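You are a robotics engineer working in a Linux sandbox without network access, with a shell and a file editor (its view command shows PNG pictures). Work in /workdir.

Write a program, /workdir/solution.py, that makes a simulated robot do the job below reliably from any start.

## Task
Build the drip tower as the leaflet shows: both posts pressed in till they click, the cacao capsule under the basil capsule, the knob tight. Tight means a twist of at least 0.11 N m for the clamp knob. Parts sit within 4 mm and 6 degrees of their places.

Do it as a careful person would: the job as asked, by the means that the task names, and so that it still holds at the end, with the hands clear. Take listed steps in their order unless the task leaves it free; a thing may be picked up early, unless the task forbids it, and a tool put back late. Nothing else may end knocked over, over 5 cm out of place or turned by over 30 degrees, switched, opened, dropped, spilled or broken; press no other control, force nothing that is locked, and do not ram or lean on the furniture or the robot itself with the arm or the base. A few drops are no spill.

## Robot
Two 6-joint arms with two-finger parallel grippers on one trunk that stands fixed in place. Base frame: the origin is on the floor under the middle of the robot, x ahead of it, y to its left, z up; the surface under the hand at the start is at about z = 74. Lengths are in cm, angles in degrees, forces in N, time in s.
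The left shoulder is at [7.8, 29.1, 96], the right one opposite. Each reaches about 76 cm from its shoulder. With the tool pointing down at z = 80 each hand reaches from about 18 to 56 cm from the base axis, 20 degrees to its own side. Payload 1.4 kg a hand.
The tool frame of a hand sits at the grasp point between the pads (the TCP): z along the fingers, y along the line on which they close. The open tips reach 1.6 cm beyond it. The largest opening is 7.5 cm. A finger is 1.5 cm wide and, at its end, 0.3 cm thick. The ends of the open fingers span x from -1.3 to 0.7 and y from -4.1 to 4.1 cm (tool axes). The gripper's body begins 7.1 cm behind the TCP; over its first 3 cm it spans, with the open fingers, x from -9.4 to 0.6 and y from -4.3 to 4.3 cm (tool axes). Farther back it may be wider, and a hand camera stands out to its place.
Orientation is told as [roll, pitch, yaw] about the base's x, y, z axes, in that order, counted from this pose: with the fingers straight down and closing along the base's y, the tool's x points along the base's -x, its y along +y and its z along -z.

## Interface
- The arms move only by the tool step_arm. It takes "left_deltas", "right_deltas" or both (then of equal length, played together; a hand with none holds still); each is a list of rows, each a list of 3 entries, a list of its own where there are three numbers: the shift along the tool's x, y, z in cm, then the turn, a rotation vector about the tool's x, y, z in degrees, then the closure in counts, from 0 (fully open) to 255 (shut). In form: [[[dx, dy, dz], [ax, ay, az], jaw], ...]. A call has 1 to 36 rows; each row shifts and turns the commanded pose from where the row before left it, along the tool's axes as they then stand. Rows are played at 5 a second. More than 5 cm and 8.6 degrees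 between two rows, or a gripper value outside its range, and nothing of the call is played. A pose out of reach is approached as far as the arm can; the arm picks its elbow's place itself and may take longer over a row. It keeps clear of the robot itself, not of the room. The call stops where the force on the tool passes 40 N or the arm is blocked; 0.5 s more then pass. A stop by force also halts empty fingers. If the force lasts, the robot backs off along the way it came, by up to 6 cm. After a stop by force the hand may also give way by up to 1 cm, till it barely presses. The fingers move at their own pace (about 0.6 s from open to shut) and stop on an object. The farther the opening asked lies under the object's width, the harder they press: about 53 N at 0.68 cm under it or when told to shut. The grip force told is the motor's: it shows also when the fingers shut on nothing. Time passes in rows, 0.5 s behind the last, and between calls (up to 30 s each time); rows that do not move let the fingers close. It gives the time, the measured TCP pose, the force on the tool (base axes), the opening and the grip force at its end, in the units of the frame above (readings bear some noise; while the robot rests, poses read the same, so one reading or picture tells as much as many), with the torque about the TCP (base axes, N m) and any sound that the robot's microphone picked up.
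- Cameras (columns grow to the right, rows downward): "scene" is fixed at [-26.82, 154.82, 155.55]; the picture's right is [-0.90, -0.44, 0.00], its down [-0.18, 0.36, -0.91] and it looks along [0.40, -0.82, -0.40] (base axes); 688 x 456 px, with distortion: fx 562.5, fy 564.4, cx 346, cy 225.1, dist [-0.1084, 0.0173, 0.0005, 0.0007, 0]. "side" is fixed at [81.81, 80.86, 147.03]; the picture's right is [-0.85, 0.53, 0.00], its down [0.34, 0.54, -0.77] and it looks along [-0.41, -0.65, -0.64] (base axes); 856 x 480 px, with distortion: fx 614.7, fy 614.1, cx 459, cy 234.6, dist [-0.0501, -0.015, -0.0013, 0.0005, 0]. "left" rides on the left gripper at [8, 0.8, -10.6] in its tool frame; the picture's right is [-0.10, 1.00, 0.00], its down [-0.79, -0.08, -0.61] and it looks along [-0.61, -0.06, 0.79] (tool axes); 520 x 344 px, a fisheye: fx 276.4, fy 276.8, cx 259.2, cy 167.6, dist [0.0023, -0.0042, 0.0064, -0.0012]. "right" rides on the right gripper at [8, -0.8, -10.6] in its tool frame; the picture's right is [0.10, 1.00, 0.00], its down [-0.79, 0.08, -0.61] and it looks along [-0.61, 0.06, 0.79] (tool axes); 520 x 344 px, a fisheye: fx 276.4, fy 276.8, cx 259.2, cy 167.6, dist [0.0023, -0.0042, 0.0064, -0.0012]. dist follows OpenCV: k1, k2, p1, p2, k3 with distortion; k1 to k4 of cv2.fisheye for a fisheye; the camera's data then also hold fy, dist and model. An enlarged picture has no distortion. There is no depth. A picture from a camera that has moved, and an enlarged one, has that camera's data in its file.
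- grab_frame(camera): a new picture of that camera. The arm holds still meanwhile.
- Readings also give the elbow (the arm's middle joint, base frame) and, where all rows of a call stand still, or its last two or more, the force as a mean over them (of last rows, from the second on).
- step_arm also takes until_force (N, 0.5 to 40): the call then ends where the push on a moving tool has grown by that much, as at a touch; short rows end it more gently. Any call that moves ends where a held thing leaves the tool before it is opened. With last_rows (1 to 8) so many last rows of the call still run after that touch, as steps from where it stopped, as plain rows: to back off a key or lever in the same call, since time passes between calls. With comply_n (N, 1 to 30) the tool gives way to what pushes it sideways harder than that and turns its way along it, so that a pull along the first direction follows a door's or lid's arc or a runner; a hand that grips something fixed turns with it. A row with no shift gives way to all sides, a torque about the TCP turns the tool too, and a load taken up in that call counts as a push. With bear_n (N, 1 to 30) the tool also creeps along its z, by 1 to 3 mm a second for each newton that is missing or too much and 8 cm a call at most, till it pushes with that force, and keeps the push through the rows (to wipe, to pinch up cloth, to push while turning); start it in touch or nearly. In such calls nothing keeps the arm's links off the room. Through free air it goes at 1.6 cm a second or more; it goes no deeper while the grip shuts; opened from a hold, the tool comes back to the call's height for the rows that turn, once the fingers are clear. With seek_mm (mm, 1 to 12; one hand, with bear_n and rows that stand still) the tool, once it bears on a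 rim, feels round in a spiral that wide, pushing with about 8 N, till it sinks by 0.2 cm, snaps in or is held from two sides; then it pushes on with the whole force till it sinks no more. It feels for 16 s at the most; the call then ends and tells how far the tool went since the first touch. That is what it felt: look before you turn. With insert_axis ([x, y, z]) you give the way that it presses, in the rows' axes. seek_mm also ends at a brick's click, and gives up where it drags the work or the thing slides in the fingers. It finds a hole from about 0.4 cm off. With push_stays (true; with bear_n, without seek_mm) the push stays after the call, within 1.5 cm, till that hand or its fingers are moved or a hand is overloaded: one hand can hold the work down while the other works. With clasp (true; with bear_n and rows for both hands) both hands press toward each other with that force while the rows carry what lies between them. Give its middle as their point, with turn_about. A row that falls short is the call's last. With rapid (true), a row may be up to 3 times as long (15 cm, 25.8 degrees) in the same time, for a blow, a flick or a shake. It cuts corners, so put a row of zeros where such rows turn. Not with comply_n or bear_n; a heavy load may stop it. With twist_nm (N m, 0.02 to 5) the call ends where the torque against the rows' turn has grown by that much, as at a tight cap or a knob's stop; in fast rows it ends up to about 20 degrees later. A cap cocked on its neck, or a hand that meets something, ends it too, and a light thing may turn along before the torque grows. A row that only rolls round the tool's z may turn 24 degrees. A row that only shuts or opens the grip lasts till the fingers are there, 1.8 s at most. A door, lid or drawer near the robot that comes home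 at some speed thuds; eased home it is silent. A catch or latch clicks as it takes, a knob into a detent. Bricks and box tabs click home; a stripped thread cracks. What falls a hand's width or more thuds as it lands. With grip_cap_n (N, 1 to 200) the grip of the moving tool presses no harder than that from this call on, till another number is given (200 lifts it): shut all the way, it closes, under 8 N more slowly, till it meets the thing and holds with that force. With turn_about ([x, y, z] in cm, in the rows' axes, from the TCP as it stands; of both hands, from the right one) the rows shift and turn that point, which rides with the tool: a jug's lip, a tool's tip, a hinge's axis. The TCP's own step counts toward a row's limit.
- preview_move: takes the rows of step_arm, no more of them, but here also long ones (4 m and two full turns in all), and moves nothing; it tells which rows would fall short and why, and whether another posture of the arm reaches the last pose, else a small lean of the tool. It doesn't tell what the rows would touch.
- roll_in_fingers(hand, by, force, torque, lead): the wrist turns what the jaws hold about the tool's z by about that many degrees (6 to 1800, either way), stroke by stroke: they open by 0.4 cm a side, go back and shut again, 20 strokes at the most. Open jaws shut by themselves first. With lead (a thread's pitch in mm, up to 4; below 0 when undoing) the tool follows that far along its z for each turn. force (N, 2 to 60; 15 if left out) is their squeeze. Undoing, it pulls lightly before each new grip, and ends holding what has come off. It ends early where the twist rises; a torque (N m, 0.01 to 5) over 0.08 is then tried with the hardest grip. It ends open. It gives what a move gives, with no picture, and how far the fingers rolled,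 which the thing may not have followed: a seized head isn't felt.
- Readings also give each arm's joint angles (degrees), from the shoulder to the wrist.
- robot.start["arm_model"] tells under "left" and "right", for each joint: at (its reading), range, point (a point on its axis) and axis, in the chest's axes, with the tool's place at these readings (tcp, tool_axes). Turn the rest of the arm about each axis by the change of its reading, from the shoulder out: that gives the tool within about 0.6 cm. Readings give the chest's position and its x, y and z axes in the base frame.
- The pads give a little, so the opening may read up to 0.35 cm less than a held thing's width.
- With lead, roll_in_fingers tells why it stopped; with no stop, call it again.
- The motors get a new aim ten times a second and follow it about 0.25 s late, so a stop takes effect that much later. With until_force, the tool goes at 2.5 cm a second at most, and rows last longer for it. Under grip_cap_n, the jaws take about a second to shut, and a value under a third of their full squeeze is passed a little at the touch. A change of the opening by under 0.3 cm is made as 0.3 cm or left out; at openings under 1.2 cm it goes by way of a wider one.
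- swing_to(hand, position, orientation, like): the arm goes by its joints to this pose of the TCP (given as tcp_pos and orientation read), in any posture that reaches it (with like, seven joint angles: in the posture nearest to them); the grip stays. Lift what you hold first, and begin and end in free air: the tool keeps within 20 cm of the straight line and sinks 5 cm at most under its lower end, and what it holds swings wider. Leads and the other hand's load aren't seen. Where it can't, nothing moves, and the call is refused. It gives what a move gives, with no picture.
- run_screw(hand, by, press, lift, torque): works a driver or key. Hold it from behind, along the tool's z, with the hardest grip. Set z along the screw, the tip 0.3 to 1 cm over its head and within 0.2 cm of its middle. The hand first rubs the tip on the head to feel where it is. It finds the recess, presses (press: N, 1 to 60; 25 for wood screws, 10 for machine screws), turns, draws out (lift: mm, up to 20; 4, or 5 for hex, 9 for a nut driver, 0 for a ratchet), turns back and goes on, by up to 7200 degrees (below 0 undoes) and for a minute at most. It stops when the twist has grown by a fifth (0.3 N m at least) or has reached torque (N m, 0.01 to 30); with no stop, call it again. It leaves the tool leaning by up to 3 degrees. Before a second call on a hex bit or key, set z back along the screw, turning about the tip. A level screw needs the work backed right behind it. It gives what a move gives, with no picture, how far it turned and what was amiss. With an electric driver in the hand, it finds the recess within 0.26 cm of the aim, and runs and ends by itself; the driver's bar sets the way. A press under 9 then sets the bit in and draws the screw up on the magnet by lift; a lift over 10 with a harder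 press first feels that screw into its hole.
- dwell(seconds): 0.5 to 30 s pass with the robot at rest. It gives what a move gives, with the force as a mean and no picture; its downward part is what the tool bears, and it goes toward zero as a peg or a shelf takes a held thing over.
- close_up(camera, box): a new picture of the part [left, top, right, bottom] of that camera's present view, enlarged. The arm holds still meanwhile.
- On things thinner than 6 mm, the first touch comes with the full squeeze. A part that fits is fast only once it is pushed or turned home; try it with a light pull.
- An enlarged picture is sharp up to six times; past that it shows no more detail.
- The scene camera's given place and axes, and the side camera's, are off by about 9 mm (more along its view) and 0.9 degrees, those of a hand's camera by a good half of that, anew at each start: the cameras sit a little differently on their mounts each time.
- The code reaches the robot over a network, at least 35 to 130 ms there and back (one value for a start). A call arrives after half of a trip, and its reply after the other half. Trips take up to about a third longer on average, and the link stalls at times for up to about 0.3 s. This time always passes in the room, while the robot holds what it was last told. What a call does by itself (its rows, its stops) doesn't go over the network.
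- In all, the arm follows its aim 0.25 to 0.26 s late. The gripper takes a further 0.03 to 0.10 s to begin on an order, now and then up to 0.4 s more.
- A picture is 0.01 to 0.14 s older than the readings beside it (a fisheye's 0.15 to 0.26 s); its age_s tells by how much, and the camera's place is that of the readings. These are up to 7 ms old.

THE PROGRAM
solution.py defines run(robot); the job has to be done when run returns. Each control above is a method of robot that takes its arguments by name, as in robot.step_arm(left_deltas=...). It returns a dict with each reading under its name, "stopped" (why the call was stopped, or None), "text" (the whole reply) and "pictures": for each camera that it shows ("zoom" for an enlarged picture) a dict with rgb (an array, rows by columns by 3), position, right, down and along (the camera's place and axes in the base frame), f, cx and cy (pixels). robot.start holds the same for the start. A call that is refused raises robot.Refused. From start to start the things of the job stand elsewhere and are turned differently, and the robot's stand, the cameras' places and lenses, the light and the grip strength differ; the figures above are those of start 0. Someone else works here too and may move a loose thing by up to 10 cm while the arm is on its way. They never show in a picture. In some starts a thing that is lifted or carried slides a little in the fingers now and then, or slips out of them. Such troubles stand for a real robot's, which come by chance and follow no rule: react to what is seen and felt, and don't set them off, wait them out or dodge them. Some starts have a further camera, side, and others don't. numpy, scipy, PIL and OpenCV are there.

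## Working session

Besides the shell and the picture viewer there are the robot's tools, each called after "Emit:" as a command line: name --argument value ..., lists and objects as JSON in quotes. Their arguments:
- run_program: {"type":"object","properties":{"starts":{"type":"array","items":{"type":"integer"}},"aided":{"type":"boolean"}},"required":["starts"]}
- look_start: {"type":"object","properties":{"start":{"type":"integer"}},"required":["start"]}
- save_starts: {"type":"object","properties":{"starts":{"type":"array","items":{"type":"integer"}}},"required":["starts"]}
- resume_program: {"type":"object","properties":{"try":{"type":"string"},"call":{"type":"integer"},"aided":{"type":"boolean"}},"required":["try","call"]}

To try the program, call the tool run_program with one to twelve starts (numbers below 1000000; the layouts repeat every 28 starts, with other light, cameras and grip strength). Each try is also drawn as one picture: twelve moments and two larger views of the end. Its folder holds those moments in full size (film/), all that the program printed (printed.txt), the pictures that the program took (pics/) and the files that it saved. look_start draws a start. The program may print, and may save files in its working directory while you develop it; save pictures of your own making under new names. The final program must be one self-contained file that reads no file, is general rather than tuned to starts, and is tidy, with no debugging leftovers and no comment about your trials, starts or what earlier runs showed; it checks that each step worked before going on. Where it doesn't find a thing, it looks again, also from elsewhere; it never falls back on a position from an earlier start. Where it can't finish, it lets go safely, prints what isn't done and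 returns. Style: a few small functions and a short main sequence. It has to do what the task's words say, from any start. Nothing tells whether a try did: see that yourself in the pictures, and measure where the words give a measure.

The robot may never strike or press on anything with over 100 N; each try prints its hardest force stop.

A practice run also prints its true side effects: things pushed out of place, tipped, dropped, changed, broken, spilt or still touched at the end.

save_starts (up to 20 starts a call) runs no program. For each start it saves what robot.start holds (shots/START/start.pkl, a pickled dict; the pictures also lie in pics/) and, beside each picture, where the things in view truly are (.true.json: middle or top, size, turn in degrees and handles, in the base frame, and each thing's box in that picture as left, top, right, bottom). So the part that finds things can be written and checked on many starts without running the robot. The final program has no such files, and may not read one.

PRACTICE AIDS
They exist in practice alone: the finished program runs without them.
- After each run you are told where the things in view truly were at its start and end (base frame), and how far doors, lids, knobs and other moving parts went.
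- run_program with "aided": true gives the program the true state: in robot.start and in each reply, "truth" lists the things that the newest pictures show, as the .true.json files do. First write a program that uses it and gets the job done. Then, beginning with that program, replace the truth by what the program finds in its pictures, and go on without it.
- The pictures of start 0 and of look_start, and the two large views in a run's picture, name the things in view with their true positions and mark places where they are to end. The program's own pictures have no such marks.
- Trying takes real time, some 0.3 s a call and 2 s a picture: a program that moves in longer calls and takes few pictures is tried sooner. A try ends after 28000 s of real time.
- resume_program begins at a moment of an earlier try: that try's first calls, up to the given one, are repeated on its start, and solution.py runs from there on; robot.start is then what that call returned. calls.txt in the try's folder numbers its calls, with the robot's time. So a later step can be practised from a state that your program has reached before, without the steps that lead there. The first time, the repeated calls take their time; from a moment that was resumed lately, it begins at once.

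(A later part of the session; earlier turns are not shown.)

```bash
cd /workdir; cat src/l_pull.py src/m_build.py src/z_main.py; cat dev/harness.py
```

```text
# ---------------------------------------------------------------- pulling a flat thing nearer with the shut fingertips

TIPS = np.array([0, 0, 1.47])
HOLLOWS = {BASE: (RECESS_X, 2.4, 1.5), SMALL_ARM: (ARM_REACH, .3, 1), LARGE_ARM: (ARM_REACH, .3, 1.2)}  # x, z and play


def touches():
    """Tool poses, also rolled ones, with the shut fingertips resting on the origin."""
    azimuths, tilts, rolls = (a.ravel() for a in np.mgrid[-90:91:10, 10:71:5, -100:101:25])
    tools = pointing(azimuths, tilts) @ turn(Z, rolls) @ shift(*-TIPS)
    return shift(z=-apply(tools, corners(1.4, .56, TIPS[Z]))[..., Z].min(1)) @ tools


def plan_pull(scene, thing, move):
    """The arm and the tool's pose with which the fingertips can make most of the move, and that part of it."""
    direction, plans = move / norm(move), []
    if thing.name in HOLLOWS and lean(thing.pose) < 10:
        x, z, play = HOLLOWS[thing.name]
        point = apply(thing.pose, np.array([x, 0, z])) + play * direction
    else:
        point = np.r_[thing.middle[:2], apply(thing.pose, thing.shape.skin)[:, Z].max()]
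    starts = shift(*point) @ touches()
    tools = shift(*np.outer(direction, np.arange(round(min(norm(move), 6)) + 1)))[:, None] @ starts
    for arm in scene.arms:
        q = arm.joints_for(np.concatenate([tools[:1] @ shift(z=-5), shift(z=1.2) @ tools[:1], tools]))
        usable = np.minimum.accumulate(joint_room(q) > 3)
        balls = arm.balls(q[usable], 0)
        over_table = (balls[..., Z] - balls[..., 3] - TABLE - .8 * (balls[..., 3] > 0)).min(-1)
        usable[usable] = (clearance(balls, scene.furniture([thing]), False) > .8) & (over_table > 0)
        lengths = np.minimum.accumulate(usable).sum(0) - 3
        worth = lengths * (lengths > 1) / (1 + ((180 - lean(starts)) / 50) ** 2 + 4 / joint_room(q[2]).clip(1))
        plans.append((worth.max(), arm, starts[worth.argmax()], lengths[worth.argmax()] * direction))
    worth, *plan = max(plans, key=lambda plan: plan[0])
    return plan if worth > 0 else None


def pull(thing, arm, T, move):
    """Lays the fingertips on or into the thing and draws it by move, with no more force than it takes."""
    hold, direction, force, gone = inv(thing.pose) @ T, move / norm(move), 0, 0
    arm.other.park()
    arm.opening = 0
    arm.travel(T @ shift(z=-5))
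    sight(arm, thing, spread(.15, .02, .3, 1))
    T = thing.pose @ hold
    start, press = apply(T, TIPS), 4 * (apply(T, TIPS)[Z] > TABLE + .9)
    arm.aim(shift(z=1.2) @ T)
    arm.slide(T, .3, arm.load(start, (0, 0, -press)))
    for _ in range(20):
        load = arm.load(apply(arm.pose, TIPS), force * direction - [0, 0, press + .4 * force])
        arm.slide(shift(*(gone + 1) * direction) @ T, load=load)
        before, made = gone, apply(arm.pose, TIPS) - start
        gone = max(made @ direction, 0)
        force = max(force + np.clip(2.5 - 3 * (gone - before), -2, 2), 0)
        if gone > norm(move) - .4 or force > 22 or abs(made[Z]) > .9:
            break
    arm.relax()
    thing.T = shift(*gone * direction) @ thing.T
    arm.slide(shift(z=2) @ arm.pose @ shift(z=-4))
    arm.opening = FULL_OPENING
    arm.scene.forget(thing)


def pull_nearer(scene, thing, grips):
    """Slides a flat thing toward where it can be taken."""
    obstacles, options = scene.furniture([thing]), []
    for azimuth in np.radians(range(90, 271, 15)):
        moves = np.outer(np.arange(13), [np.cos(azimuth), np.sin(azimuth), 0])
        poses = shift(*moves.T) @ thing.pose
        gaps = clearance(carry(poses, as_balls(thing.shape.skin)), obstacles, False)
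        for length in range(3, np.minimum.accumulate(gaps >= min(gaps[0], 1.2)).sum(), 3):
            ways = ways_to_take(scene, thing, grips, obstacles, poses[length])
            distance = min(norm((poses[length] - arm.root.T)[:2, 3]) for arm in scene.arms)
            options.append((min([12] + [way.cost for way in ways]) + length / 6 + distance / 4, moves[length]))
    for _, move in sorted(options, key=lambda option: option[0]):
        if plan := plan_pull(scene, thing, move):
            return pull(thing, *plan)
    raise Trouble(f'the {thing.name} is out of reach')


# ---------------------------------------------------------------- building the tower

# x and z: the seat on the support; entry and release: how far over its seat the part begins to go in, and is let go
Step = namedtuple('Step', 'name support x z entry release')
LEAFLET = [
    Step(FLASK, BASE, RECESS_X, 2.4, .6, 0), Step(FUNNEL, FLASK, 0, 5.6, .9, 0),
    Step(LONG_POST, BASE, SOCKET_X, .94, 2.06, 0), Step(SMALL_ARM, LONG_POST, 0, 13.57, 1.62, 0),
    Step(SHORT_POST, LONG_POST, 0, 13.2, 2, 0), Step(GLASS, SMALL_ARM, ARM_REACH, -2.42, 2.5, 0),
    Step(FILTER, GLASS, 0, 1.3, 5.6, 0), Step(CACAO, FILTER, 0, .5, 6.75, 4.5), Step(BASIL, FILTER, 0, 2.67, 4.58, 2.3),
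    Step(SPREADER, GLASS, 0, 6.3, 2.15, 0), Step(LARGE_ARM, SHORT_POST, 0, 10.35, 1.45, 0),
    Step(KNOB, SHORT_POST, 0, 11.94, 1.15, .7), Step(RESERVOIR, LARGE_ARM, ARM_REACH, -2.22, 2.3, 0),
    Step(LID, RESERVOIR, 0, 6.8, .6, 0), Step(NEEDLE, LID, 0, -4.8, 6.4, 0)]
UNFASTENED = {LONG_POST: .9, SHORT_POST: .9, KNOB: .9}  # how high these may stand till they are pressed or screwed home
HOVER = .45


def seat(scene, step):
    """Where the part belongs: on its support, and turned as the base is."""
    support = scene[step.support]
    if support.shape.symmetry > 4:
        return support.pose @ turn(Z, heading(scene[BASE].pose) - heading(support.pose)) @ shift(step.x, 0, step.z)
    turns = support.pose @ alike(support.shape)
    return turns[np.abs(wrap(heading(turns) - heading(scene[BASE].pose))).argmin()] @ shift(step.x, 0, step.z)


def mouth(scene, step):
    return (seat(scene, step) @ shift(z=step.entry))[:3, 3]


def in_seat(scene, step, high=0):
    thing = scene[step.name]
    miss = inv(seat(scene, step)) @ thing.pose
    turned = thing.shape.symmetry < 24 and abs(wrap(heading(miss), 360 / thing.shape.symmetry)) > 6
    return norm(miss[:2, 3]) < .4 and abs(miss[Z, 3]) < .35 + high and lean(miss) < 6 and not turned


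def look_from_both_sides(scene, step, point):
    """Returns whether the part showed, and whether its support did."""
    things = scene[step.support], scene[step.name]
    fits = [look(arm, point, 5, things) for arm in scene.arms]
    return [any(is_seen(thing, fit[thing]) for fit in fits) for thing in things[::-1]]


def line_up(arm, step, spin):
    """Brings the held part right over its seat, by looking from both sides."""
    scene, thing, doubt = arm.scene, arm.held, SLIP
    for attempt in range(5):
        thing.shake(doubt)
        scene.belief.shake([scene[BASE], *scene.built], scene[BASE].pose, doubt * [.3, .3, 0, 0, 0, .15])
        seen = look_from_both_sides(scene, step, mouth(scene, step) + [0, 0, 1])
        if not all(seen) and doubt[0] > SLIP[0]:
            raise Lost(scene[step.support] if seen[0] else thing)
        doubt = SLIP / 6 if all(seen) else 4 * SLIP
        P = seat(scene, step) @ shift(z=step.entry + HOVER) @ spin
        miss = between(thing.pose, P)
        if all(seen) and attempt and norm(miss[:2]) < .08 and norm(miss[3:]) < 1.5 * DEG:
            return
        if all(seen):
            arm.drop_to(P @ inv(thing.T), thing.T[:3, 3])


def insert(arm, step):
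    """Sets the held part into its seat; where it catches on the rim, lifts it and lines it up anew."""
    scene, thing = arm.scene, arm.held
    rise = rise_from(scene, thing, seat(scene, step))
    spin = best_turn(arm, thing, seat(scene, step) @ shift(z=step.release), rise + .5 - step.release)
    arm.travel(seat(scene, step) @ shift(z=rise + .5) @ spin @ inv(thing.T))
    arm.aim(seat(scene, step) @ shift(z=step.entry + 1.2) @ spin @ inv(thing.T), .5)
    point = mouth(scene, step)
    arm.other.opening = FULL_OPENING
    arm.other.travel(viewpoint(arm.other, point, [thing, scene[step.support]], [point - arm.camera[:3, 3]]))
    is_post = thing.shape.symmetry == 4
    for _ in range(4):
        line_up(arm, step, spin)
        P = seat(scene, step) @ shift(z=step.release) @ spin
        if lower(arm, P, P[:3, Z], 12 if is_post else 6, 0 if step.name in CAPSULES else 3) < (1.1 if is_post else .4):
            return
        arm.slide(P @ shift(z=step.entry + 1.2 - step.release) @ inv(thing.T), .5)
    raise Trouble(f'the {thing.name} does not go in')


def shows_at_seat(scene, step, P):
    """Looks for the part at about P; if it does not show, also from other places."""
    thing, sights = scene[step.name], []
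    for attempt in range(3):
        thing.put(P, spread(.1, .2, 1.5, 1.5) * (1 + attempt), like=scene[step.support])
        if look_from_both_sides(scene, step, thing.middle)[0]:
            return True
        for arm in scene.arms if attempt < 2 else ():
            sights.append(thing.middle - arm.camera[:3, 3])
            with suppress(Trouble):
                arm.travel(viewpoint(arm, thing.middle, [thing], sights, tilt=15))
    scene.forget(thing)
    return False


def carry_to_seat(scene, step):
    """Sets the part into its seat, or first moves it to where it can be taken in the right way."""
    thing = scene[step.name]
    ways = ways_to_take(scene, thing, GRIPS[step.name][1], scene.furniture([thing]))
    P = seat(scene, step)
    grasp = plan_transfer(scene, thing, ways, P @ shift(z=step.release), rise_from(scene, thing, P) + 1 - step.release)
    if not grasp:
        return set_aside(scene, thing)
    take(thing, grasp)
    insert(grasp.arm, step)
    let_go(grasp.arm, grasp.width)
    if not shows_at_seat(scene, step, seat(scene, step) if step.name in CAPSULES else thing.pose):
        raise Lost(thing)


def press_home(scene, step):
    """Takes the post that stands in its socket and presses it down, harder and harder, till it clicks."""
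    post = scene[step.name]
    ways = ways_to_take(scene, post, GRIPS[step.name][1], scene.furniture([post]))
    if not ways:
        raise Trouble(f'the {post.name} cannot be reached')
    arm = ways[0].arm
    reach_for(post, ways[0])
    close_on(post, ways[0], 60)
    arm.relax()
    for force in range(9, 40, 3):
        if not scene.clicked:
            arm.slide(arm.pose, .5, arm.load(post.middle, -force * post.pose[:3, Z]))
    let_go(arm, ways[0].width)
    sight(arm, post, spread(.1, .2, 1, 1))
    if not scene.clicked:
        raise Trouble(f'the {post.name} does not click')


KNOB_HOLD = shift(z=1.14) @ pinch(45)
KNOB_WIDTH, KNOB_PITCH, KNOB_TWIST = 3, .125, .15


def widest_swing(scene, knob):
    """The arm that can swing farthest round the knob, and the ends of that swing as turns of KNOB_HOLD."""
    angles, swings = np.arange(-150, 151, 2) - heading(knob.pose), []
    for arm in scene.arms:
        q = arm.joints_for(knob.pose @ turn(Z, angles) @ KNOB_HOLD)
        usable = joint_room(q) > 8
        usable[usable] = clearance(arm.balls(q[usable], opening_for(KNOB_WIDTH)), scene.furniture([knob])) > .3
        swings.append((arm, angles[usable]))
    arm, angles = max(swings, key=lambda swing: len(swing[1]))
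    if len(angles) < 15:
        raise Trouble('the knob cannot be reached')
    return arm, angles[0], angles[-1]


def swing(arm, knob, start, end, press=0, **options):
    """Swings the hand round the knob. Returns the turn at which it got to, and whether the twist stopped it."""
    q = arm.reach(knob.pose @ turn(Z, start + (end - start) * eased(abs(end - start) / 6)) @ KNOB_HOLD)
    try:
        arm.play(q + arm.load(knob.middle, (0, 0, -press), q=q), **options)
    except Stopped as stop:
        if 'torque' not in str(stop):
            raise
        return end + wrap(heading(inv(knob.pose) @ arm.pose @ inv(KNOB_HOLD)) - end), True
    return end, False


def screw_tight(scene, step):
    """Turns the knob down its stud, stroke by stroke, till it resists three strokes running."""
    knob, resisted = scene[KNOB], 0
    arm, low, high = widest_swing(scene, knob)
    angle = (low + high) / 2
    grasp = Grasp(0, arm, turn(Z, angle) @ KNOB_HOLD, KNOB_WIDTH)
    reach_for(knob, grasp)
    for _ in range(int(3600 / (high - low))):
        start, _ = swing(arm, knob, angle, (low + high) / 2 if resisted else high)
        close_on(knob, grasp, 15)
        angle, stopped = swing(arm, knob, start, low, 3, twist_nm=KNOB_TWIST)
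        arm.relax()
        arm.set_opening(opening_for(KNOB_WIDTH))
        gap = (inv(seat(scene, step)) @ knob.pose)[Z, 3]
        knob.T = knob.T @ shift(z=-np.clip(gap, 0, KNOB_PITCH * (start - angle) / 360))
        resisted = resisted + 1 if stopped else 0
        if resisted == 3:
            break
    swing(arm, knob, angle, (low + high) / 2)
    let_go(arm, KNOB_WIDTH)
    sight(arm, knob, spread(.05, .3, 1, 1))
    if resisted < 3:
        raise Trouble('the knob does not get tight')


# ---------------------------------------------------------------- the job

def explore(scene):
    """Surveys the table, and once more from other places while something is missing."""
    for stray in (0, 1, 1):
        if not scene[BASE].known:
            learn_scene(scene, survey_all(scene, stray))
        elif len(scene.known()) < len(SHAPES):
            search_views(scene, survey_all(scene, stray), WHOLE_TABLE)
    if not scene[BASE].known:
        raise Trouble('the base cannot be found')


def find_again(scene, step, thing):
    """A part that was lost over its seat may have fallen in."""
    P = seat(scene, step) @ shift(z=step.release * (step.name == KNOB))
    if not (thing.name == step.name and norm((thing.pose - P)[:2, 3]) < 3 and shows_at_seat(scene, step, P)):
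        scene.lost = None
        search(scene, thing)


def advance(scene, step):
    """Makes the next move toward having this step of the leaflet done."""
    thing = scene[step.name]
    if missing := [other for other in (scene[BASE], scene.lost, thing) if other and not other.known]:
        return find_again(scene, step, missing[0])
    if not scene.built and not base_is_near(scene):
        return bring_base_nearer(scene)
    if not in_seat(scene, step, UNFASTENED.get(step.name, 0)):
        return carry_to_seat(scene, step)
    if step.name == KNOB:
        screw_tight(scene, step)
    elif step.name in UNFASTENED and not scene.clicked:
        press_home(scene, step)
    if in_seat(scene, step):
        scene.built.append(thing)
        for part in scene.built[-2:]:
            part.shake(SLIP)


def persist(scene, step):
    """Goes on till the step is done, and gets the hands clear after each move that fails."""
    failures, failed = 0, False
    for _ in range(40):
        try:
            clear_hands(scene) if failed else advance(scene, step)
            failed = False
        except Trouble as trouble:
            print(f'{step.name}: {trouble}')
            failures, failed = failures + 1, True
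            if isinstance(trouble, Lost) and not trouble.thing.holder and trouble.thing not in scene.built:
                scene.forget(trouble.thing)
        if scene[step.name] in scene.built:
            return
        if failures > 8:
            break
    raise Trouble(f'the {step.name} could not be built in')


def build(scene):
    for step in LEAFLET[len(scene.built):]:
        persist(scene, step)


def withdraw(scene):
    """Leaves both hands empty and clear of the tower."""
    with suppress(Trouble):
        clear_hands(scene)
    for arm in scene.arms:
        with suppress(Trouble):
            arm.park()


def run(robot):
    scene = Scene()
    for name in ('left', 'right'):
        Arm(robot, scene, name)
    try:
        explore(scene)
        build(scene)
    except Trouble as trouble:
        print(f'Giving up, as {trouble}. Not done:', ', '.join(step.name for step in LEAFLET[len(scene.built):]))
    withdraw(scene)
"""dev: runs the src program with a trace and checkpoints"""
import os; os.environ['OMP_NUM_THREADS']=os.environ['OPENBLAS_NUM_THREADS']='1'
import resource,sys,glob,pickle,time,traceback,json,shutil,re,numpy as np
import lib,rec
np.set_printoptions(precision=2,suppress=True,linewidth=220,legacy='1.25')
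CFG=json.load(open('/workdir/dev/cfg.json'))
def save(sc,path):
    R=sc.arms[0].robot
    for a in sc.arms: a.robot=None
    pickle.dump(sc,open(path,'wb'))
    for a in sc.arms: a.robot=R
def restore(m,path,robot):
    sc=pickle.load(open(path,'rb'))
    for a in sc.arms: a.robot=robot
    for t in sc.things.values(): t.shape=m.SHAPES[t.name]; t.__dict__.setdefault('origin',None)
    for a in sc.arms: a.__dict__.setdefault('sent',m.links(a.side,a.command)[6])
    for k,v in dict(tried=[],clicked=False,lost=None).items(): sc.__dict__.setdefault(k,v)
    return sc
def instrument(m,robot,S,out,checkpoints=True):
    def say(*a): print(f"{robot.n+S['n0']:4d}",' '*S['depth'],*a,file=out,flush=True); S['t']=robot.last.get('t',S['t'])
    m.say=say
    def short(x):
        if isinstance(x,(m.Thing,m.Arm,m.Step)): return x.name
        if isinstance(x,m.Grasp): return f'{x.arm.name} tilt{180-m.lean(x.T):.0f} cost{x.cost:.1f}'
        if isinstance(x,float): return f'{x:.2f}'
        return ''
    def trace(owner,name,after=None,before=None,quiet=False):
        if not hasattr(owner,name): return
        f=getattr(owner,name)
        def w(*a,**k):
            if before: before(*a)
            if not quiet: say(name,*filter(None,map(short,a)))
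            S['depth']+=1
            try: r=f(*a,**k)
            except m.Trouble as e:
                if not getattr(e,'told',0): say('!!',type(e).__name__,e); e.told=1
                raise
            finally: S['depth']-=1
            try:
                if after: after(r,*a,**(k if name=='slide' else {}))
            except Exception as e: say('trace error',name,repr(e))
            return r
        setattr(owner,name,w)
    def ck(sc,*a):
        if not any(x.held for x in sc.arms) and S['depth']==0:
            if 't' not in robot.last: sc.arms[0].rest(.5)
            if checkpoints: save(sc,f"ck_{robot.n+S['n0']}_{robot.last['t']:.1f}.pkl")
    def true(th):
        t=robot.truth.get(th.name)
        return f"true {t['centre']} yaw{t['yaw']} tilt{t['tilt']} z{t['foot_top_z']}" if t and CFG.get('truth') else ''
    def on_look(r,arm,p,rad,first=()): say(' look',arm.name,*[f'{t.name.split()[-1][:4]}:{f.score:.2f}/{f.count}' for t,f in r.items() if f.count>=10 or t in first])
    def on_play(r,arm,*a):
        r=robot.last; extra=[l for l in r['text'].split('\n') if not re.match(r'(t:|left|right|chest|stops so far)',l)]
        if extra: say(' TEXT',extra)
    def on_slide(r,arm,T,step=1,load=0):
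        r=robot.last
        if np.any(load): say(' push',m.between(arm.pose,T)*[1,1,1,57,57,57],'F',r[arm.name+'_wrist_force'],'w',arm.width,f'z {arm.pose[2,3]:.2f}',(f'foot {arm.held.pose[:3,3]} lean {m.lean(arm.held.pose):.1f}' if arm.held else ''))
    def on_seated(r,sc,st,*a):
        th=sc[st.name]; d=m.inv(m.seat(sc,st))@th.pose; say(' seated',th.name,r,d[:3,3],f'lean {m.lean(d):.1f} yaw {m.heading(d):.1f} z {th.pose[2,3]:.2f}',true(th))
    def on_learn(r,sc,*a): say('missing',[t.name for t in sc.things.values() if not t.known],'leaning',[(t.name,round(m.lean(t.T))) for t in sc.known() if m.lean(t.T)>4])
    trace(m,'advance',before=ck)
    for n in('search','set_aside','put_down','put_back','clear_hands','insert','let_go','line_up','pull_nearer','survey_all'): trace(m,n)
    for n in('press_home','screw_tight'): trace(m,n,after=on_seated)
    trace(m,'swing',after=lambda r,a,k,s,e,*x:x and say(f' swing {s:.0f}->{r[0]:.0f} {r[1]}',m.between(k.pose@m.turn(2,r[0]),a.pose@m.inv(m.KNOB_HOLD))*[1,1,1,57,57,57],robot.last[a.name+'_moment'],true(k)),quiet=True)
    trace(m,'search_views',after=on_learn,quiet=True)
    trace(m,'take',after=lambda r,th,g:say(' held',f'w {g.arm.width} f {g.arm.squeeze}',m.between(m.inv(g.T),th.T)*[1,1,1,57,57,57]))
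    trace(m,'drag',after=lambda r,a,b,h,w:say(' base',b.pose[:2,3],f'{m.heading(b.pose):.0f}','wanted',w[-1],true(b)))
    trace(m,'lower',after=lambda r,a,P,*x:say(f' lowered to {r:.2f}',(a.held.pose-P)[:2,3],true(a.held)),quiet=True)
    trace(m.Arm,'wiggle',after=lambda r,a,*x:say(f' wiggle -> z {a.pose[2,3]:.2f}',a.held.pose[:3,3]),quiet=True)
    trace(m.Arm,'drop_to',before=lambda a,T,tip:S.update(d=m.apply(T,tip)-m.apply(a.pose,tip),k=robot.n),after=lambda r,a,T,tip:say(' drop',S['d'],'x',robot.n-S['k'],'->',m.apply(T,tip)-m.apply(a.pose,tip)),quiet=True)
    trace(m,'look',after=on_look,quiet=True); trace(m,'shows_at_seat',after=on_seated,quiet=True); trace(m,'learn_scene',after=on_learn,quiet=True)
    looks=open(S.get('looks','looks.pkl'),'wb')
    def on_watch(r,sc,arm,p,things):
        if p is S.get('snap'):
            back=m.inv(arm.camera); pickle.dump(dict(n=robot.n+S['n0'],i=robot.n,arm=arm.name,poses={t.name:back@t.pose for t in sc.known()},held={t.name for t in sc.known() if t.holder},
                arms=[(a is arm,a.width,back@a.pose,back@a.frames(a.q)[1:3]) for a in sc.arms],fits={t.name:(f.score,f.count) for t,f in r.items()}),looks); looks.flush()
    trace(m.Arm,'snap',after=lambda r,*a:S.update(snap=r.picture),quiet=True); trace(m.Scene,'watch',after=on_watch,quiet=True)
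    trace(m.Arm,'play',after=on_play,quiet=True); trace(m.Arm,'slide',after=on_slide,quiet=True)
def begin(m,robot,S):
    if not robot.start['t']:
        sc=m.Scene(); [m.Arm(robot,sc,n) for n in('left','right')]; return sc
    dt=lambda f:abs(float(f.split('_')[-1][:-4])-robot.start['t'])
    for f in sorted([f for f in sorted(glob.glob("/workdir/runs/*/ck_*.pkl"),reverse=True) if dt(f)<10],key=lambda f:round(dt(f))):
        sc=restore(m,f,robot); q=[a.q for a in sc.arms]
        for a in sc.arms: a.read(robot.start)
        if np.abs(np.subtract(q,[a.q for a in sc.arms])).max()<1: S['n0']=int(os.path.basename(f).split('_')[1]); return sc
    raise SystemExit('no checkpoint')
def job(m,sc):
    try:
        if not sc[m.BASE].known: m.explore(sc)
        m.build(sc)
    finally: m.withdraw(sc)
def run(robot):
    shutil.copytree('/workdir/src','src',dirs_exist_ok=True); m=lib.load(os.path.abspath('src')); robot=rec.Recorder(robot); S=dict(depth=0,n0=0,t=0); t0=time.time()
    sc=begin(m,robot,S); instrument(m,robot,S,open('log.txt','w'))
    if CFG.get('stop'): m.LEAFLET[:]=m.LEAFLET[:CFG['stop']]
    try:
        if CFG.get('extra'): exec(open('/workdir/dev/'+CFG['extra']).read(),{**m.__dict__,'sc':sc,'robot':robot,'m':m})
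        else: job(m,sc)
        print('finished')
    except Exception as e: m.say(traceback.format_exc()); print('ended:',repr(e))
    print(len(sc.built),'built; calls',robot.n,f'wall {time.time()-t0:.0f} cpu {time.process_time():.0f} MB {resource.getrusage(0).ru_maxrss//1000}'); save(sc,'end.pkl')
```

```bash
cd /workdir; ls runs | tail -20; cat dev/lg; grep -n "pull_nearer\|search\|advance" runs/022_start19/log.txt | tail -50; cat dev/ed.py dev/cfg.json; cat dev/dry.py
```

```text
015_start4
016_start1
016_start4
017_start1
017_start4
018_start1
019_start1
020_start1
021_start12
021_start17
021_start2
021_start29
021_start32
021_start9
022_start10
022_start11
022_start13
022_start14
022_start19
022_start7
#!/bin/bash
# lg RUN [from] [to]: the trace without tracebacks
grep -E '^ *[0-9]+ ' /workdir/runs/$1/log.txt | grep -v "TEXT \['stops" | awk -v a=${2:-0} -v b=${3:-99999} '$1>=a&&$1<=b' | sed -E 's/ +/ /g; s/\[ /[/g; s/ \]/]/g; s/\b0\./\./g' | cut -c1-${W:-190}
313: 665  advance drip spreader
314: 665   search drip spreader
316: 678  advance drip spreader
318: 678    pull_nearer drip spreader
324: 688  advance drip spreader
325: 688   search drip spreader
327: 701  advance drip spreader
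329: 701    pull_nearer drip spreader
336: 712  advance drip spreader
337: 712   search drip spreader
339: 725  advance drip spreader
341: 725    pull_nearer drip spreader
350: 738  advance drip spreader
351: 738   search drip spreader
353: 751  advance drip spreader
355: 751    pull_nearer drip spreader
361: 761  advance drip spreader
362: 761   search drip spreader
364: 774  advance drip spreader
366: 774    pull_nearer drip spreader
372: 784  advance drip spreader
373: 784   search drip spreader
375: 797  advance drip spreader
377: 797    pull_nearer drip spreader
384: 808  advance drip spreader
385: 808   search drip spreader
387: 821  advance drip spreader
389: 821    pull_nearer drip spreader
396: 832  advance drip spreader
397: 832   search drip spreader
403: 919  advance drip spreader
404: 919   search drip spreader
408: 999  advance drip spreader
410: 999    pull_nearer drip spreader
421:1014  advance drip spreader
422:1014   search drip spreader
428:1096  advance drip spreader
429:1096   search drip spreader
435:1188  advance drip spreader
436:1188   search drip spreader
442:1265  advance drip spreader
443:1265   search drip spreader
449:1317  advance drip spreader
450:1317   search drip spreader
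456:1399  advance drip spreader
457:1399   search drip spreader
463:1471  advance drip spreader
464:1471   search drip spreader
470:1558  advance drip spreader
471:1558   search drip spreader
import re
def sub(f,a,b):
    s=open('/workdir/src/'+f).read(); assert s.count(a)==1,(f,a,s.count(a)); open('/workdir/src/'+f,'w').write(s.replace(a,b))
def func(f,name,new):
    s=open('/workdir/src/'+f).read(); m=re.search(r'^( *)def '+name+r'\(.*?(?=\n\n\1\S|\n\n\n|\Z)',s,re.S|re.M); assert m,name
    open('/workdir/src/'+f,'w').write((s[:m.start()]+new.strip('\n')+('\n' if m.end()==len(s) else '')+s[m.end():]).replace('\n\n\n\n\n','\n\n').replace('\n\n\n\n','\n\n'))
{"truth":1}
"""planning only: perfect robot, no vision"""
from off import *
import traceback,os
class Fake:
    Refused=KeyError
    def __init__(s,start): s.start=start; s.n=0
def setup(n):
    st=pickle.load(open(f'/workdir/shots/{n}/start.pkl','rb')); sc=Scene(); R=Fake(st); arms=[Arm(R,sc,k) for k in('left','right')]; tr=truth(n)
    for k,t in tr.items():
        T=tpose(t)
        if k==RESERVOIR and t['tilt']>5:
            near=min((x for x in tr if x!=k),key=lambda x:norm(np.subtract(tr[x]['centre'],t['centre']))); d=np.subtract(tr[near]['centre'],t['centre'])
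            W=turn(Z,np.degrees(np.arctan2(d[1],d[0])) if t['tilt']<50 else float(os.environ.get('YAW',200)))@turn(Y,t['tilt']); T=shift(*(np.array(t['centre'])-apply(W,SHAPES[k].bounds[0]))[:2],74-apply(W,SHAPES[k].skin)[:,2].min())@W
        sc[k].put(T,np.zeros(6))
    d=np.subtract(tr[NEEDLE]['centre'],tr[LONG_POST]['centre'])
    sc[POST_RACK].put(shift(*tr[SHORT_POST]['centre'][:2],74)@turn(Z,np.degrees(np.arctan2(d[1],d[0]))),np.zeros(6))
    sc[FUNNEL_RACK].put(shift(*tr[FUNNEL]['centre'][:2],74)@turn(Z,tr[FUNNEL]['yaw']),np.zeros(6))
    for a in arms: a.q=a.command=a.joints_for(a.home)
    return sc
def play(s,path,**k):
    s.robot.n+=1; s.command=path[-1]; s.q=path[-1]-s.bias; s.width=s.opening if s.opening>0 else s.want
    if k.get('twist_nm'): s.scene[KNOB].T=seat(s.scene,LEAFLET[11]); raise Stopped('torque')
Arm.rest=lambda s,t:None
Arm.play=play
SL=Arm.slide; Arm.slide=lambda s,T,step=1,load=0:(SL(s,T,step),setattr(s.scene,'clicked',s.scene.clicked or np.any(load)))
m.sight=lambda *a:None; m.look_from_both_sides=lambda *a:(True,True)
out=[]
m.shows_at_seat=lambda sc,st,P:(sc[st.name].put(seat(sc,st),np.zeros(6)),True)[1]
m.print=lambda *a:out[-1:]==['!!'+' '.join(a)] or out.append('!!'+' '.join(a))
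PD=m.put_down

m.lower=lambda a,P,*x:(a.slide(P@inv(a.held.T)),0)[1]
def wrapf(name,f):
    g=getattr(m,name)
    def w(*a,**k): f(*a,**k); return g(*a,**k)
    setattr(m,name,w)
def ft(th,g):
    out.append(f"{th.name.split()[0 if th.name in(CACAO,BASIL,LONG_POST,SHORT_POST,SMALL_ARM,LARGE_ARM) else -1][:5]}:{g.arm.name[0]}{180-lean(g.T):.0f}({g.cost:.0f})")
wrapf('take',ft); wrapf('reach_for',lambda t,g:setattr(g.arm,'want',g.width)); wrapf('put_down',lambda a,P:out.append(f'>({P[0,3]:.0f},{P[1,3]:.0f})')); wrapf('drag',lambda a,b,h,w:(setattr(a,'want',2.8),out.append(f'drag:{a.name[0]}{180-lean(h):.0f}x{len(w)}')))
wrapf('pull',lambda t,a,T,mv:(setattr(a,'want',0),out.append(f'PULL:{t.name.split()[-1]}:{a.name[0]}{180-lean(T):.0f}{mv[:2].round(1)}')))
m.search=lambda sc,t:setattr(t,'known',True)
if __name__=='__main__':
  for n in map(int,sys.argv[1:]):
    sc=setup(n); out.clear(); t=time.time()
    try:
        m.build(sc); m.withdraw(sc)
    except Trouble as e: out.append('FAIL '+str(e)+' @'+'/'.join(f.name for f in traceback.extract_tb(e.__traceback__)[3:]))
    print(n,f'{time.time()-t:.0f}s',*out,flush=True)
```

```bash
cd /workdir; dev/lg 022_start19 640 835 | cut -c1-170
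```

```text
 640 advance drip spreader
 640 search drip spreader
 652 missing [] leaning []
 653 advance drip spreader
 653 set_aside drip spreader
 653 pull_nearer drip spreader
 656 look left spre:.91/84
 658 push [.08 -.22 -.19 .14 .28 -.03] F [-1.1, -.1, 2.5] w .0 z 76.55 
 659 push [.02 .06 -.42 -.95 .1 -.06] F [9.9, 1.0, .3] w .0 z 76.62 
 660 push [.09 -.01 -.35 -.48 .25 -.05] F [7.2, -.6, 1.1] w .0 z 76.60 
 661 push [.08 -.09 -.39 -.69 .18 .02] F [4.7, -.2, 2.1] w .0 z 76.52 
 662 push [-.04 -.22 -.37 -. .2 .05] F [2.7, .6, 3.2] w .0 z 76.44 
 663 push [.21 -1.62 -.77 1.55 .31 .05] F [4.7, -.7, 1.7] w .0 z 75.11 
 665 advance drip spreader
 665 search drip spreader
 677 missing [] leaning []
 678 advance drip spreader
 678 set_aside drip spreader
 678 pull_nearer drip spreader
 681 look left spre:.91/83
 683 push [.04 -.29 -.11 .32 .24 -.13] F [2.7, .3, 2.8] w .0 z 76.55 
 684 push [-.02 -.18 -.13 -.29 .22 -.15] F [6.5, .2, 1.6] w .0 z 76.63 
 685 push [-.03 -.08 -.26 -.31 .29 -.09] F [3.4, .7, 1.7] w .0 z 76.62 
 686 push [.08 -1.66 -.64 2.31 .48 .23] F [.2, -.6, 2.4] w .0 z 75.20 
 688 advance drip spreader
 688 search drip spreader
 700 missing [] leaning []
 701 advance drip spreader
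 701 set_aside drip spreader
 701 pull_nearer drip spreader
 704 look left spre:.91/89
 706 push [-.33 .32 -.05 .02 -.34 .59] F [-9.9, -.7, 5.4] w .0 z 76.45 
 707 push [-.23 .09 -.17 .7 -.35 .34] F [10.9, -.8, .4] w .0 z 76.59 
 708 push [-.02 .08 -.21 .75 -.16 .08] F [9.9, .3, .0] w .0 z 76.62 
 709 push [-.13 .17 -.16 .59 -.18 .23] F [3.6, -.3, 2.0] w .0 z 76.56 
 710 push [-.13 1.65 -.58 -1.6 -.23 .89] F [6.2, .7, .4] w .0 z 75.16 
 712 advance drip spreader
 712 search drip spreader
 724 missing [] leaning []
 725 advance drip spreader
 725 set_aside drip spreader
 725 pull_nearer drip spreader
 728 look left spre:.93/87
 730 push [-.05 .5 -.09 -.45 -.02 .57] F [-3.1, -.1, 4.2] w .0 z 76.25 
 731 push [-.13 .29 -.33 .52 -.04 .22] F [4.2, .7, 2.4] w .0 z 76.29 
 732 push [-.11 .3 -.34 .53 -.09 .13] F [3.7, -.2, 2.1] w .0 z 76.28 
 733 push [-.02 .28 -.28 .54 -.04 .21] F [5.7, .1, .7] w .0 z 76.35 
 734 push [-.02 .28 -.33 .46 -.09 .12] F [3.9, -1.1, 2.1] w .0 z 76.32 
 735 push [-.06 .22 -.36 .47 -.09 .12] F [4.2, .4, 1.3] w .0 z 76.35 
 736 push [-.02 .26 -.38 .67 -.08 .11] F [3.0, -.1, 2.5] w .0 z 76.31 
 738 advance drip spreader
 738 search drip spreader
 750 missing [] leaning []
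 751 advance drip spreader
 751 set_aside drip spreader
 751 pull_nearer drip spreader
 754 look left spre:.89/80
 756 push [.17 -.22 -.08 .12 .33 .38] F [1.9, 1.2, 4.5] w .0 z 76.70 
 757 push [.16 .02 -.2 -.87 .43 .2] F [10.4, .5, 1.4] w .0 z 76.78 
 758 push [.06 .01 -.29 -.88 .43 .19] F [3.8, .9, 2.7] w .0 z 76.72 
 759 push [.08 -1.61 -.71 2.15 .18 .55] F [5.9, .5, 1.0] w .0 z 75.31 
 761 advance drip spreader
 761 search drip spreader
 773 missing [] leaning []
 774 advance drip spreader
 774 set_aside drip spreader
 774 pull_nearer drip spreader
 777 look left spre:.93/85
 779 push [.07 -.25 -.1 .03 .15 -.18] F [-1.3, .0, 3.7] w .0 z 76.58 
 780 push [-.11 -.08 -.18 -.49 .2 -.12] F [6.2, .2, 1.3] w .0 z 76.69 
 781 push [-.2 -.05 -.3 -.51 .12 -.02] F [3.5, .8, 1.8] w .0 z 76.64 
 782 push [-. -1.92 -.49 2.47 .09 .43] F [-7.6, -1.1, 4.3] w .0 z 75.12 
 784 advance drip spreader
 784 search drip spreader
 796 missing [] leaning []
 797 advance drip spreader
 797 set_aside drip spreader
 797 pull_nearer drip spreader
 800 look left spre:.93/83
 802 push [.21 -.26 -.14 .01 .57 -.08] F [-.1, .2, 3.7] w .0 z 76.54 
 803 push [.11 .03 -.39 -.87 .58 -.35] F [4.6, -.4, 1.8] w .0 z 76.62 
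 804 push [.14 -.02 -.29 -1.18 .44 -.2] F [10.2, 1.2, 1.1] w .0 z 76.64 
 805 push [.07 -.23 -.23 -.3 .46 -.3] F [.2, -.4, 4.2] w .0 z 76.52 
 806 push [.14 -1.53 -.78 1.42 .51 .28] F [4.2, -.4, .5] w .0 z 75.19 
 808 advance drip spreader
 808 search drip spreader
 820 missing [] leaning []
 821 advance drip spreader
 821 set_aside drip spreader
 821 pull_nearer drip spreader
 824 look left spre:.85/80
 826 push [.05 -.15 -.19 .79 .42 .05] F [-5.4, .6, 3.8] w .0 z 76.68 
 827 push [-.11 .07 -.34 -.4 .32 .2] F [6.9, 1.1, 3.3] w .0 z 76.75 
 828 push [-.04 .08 -.36 -.33 .39 .28] F [8.3, 1.3, .6] w .0 z 76.73 
 829 push [-.05 .09 -.41 -.24 .46 .21] F [4.6, 1.3, 3.9] w .0 z 76.70 
 830 push [.16 -1.62 -.76 2.51 .54 .2] F [7.9, 1.8, .8] w .0 z 75.27 
 832 advance drip spreader
 832 search drip spreader
```

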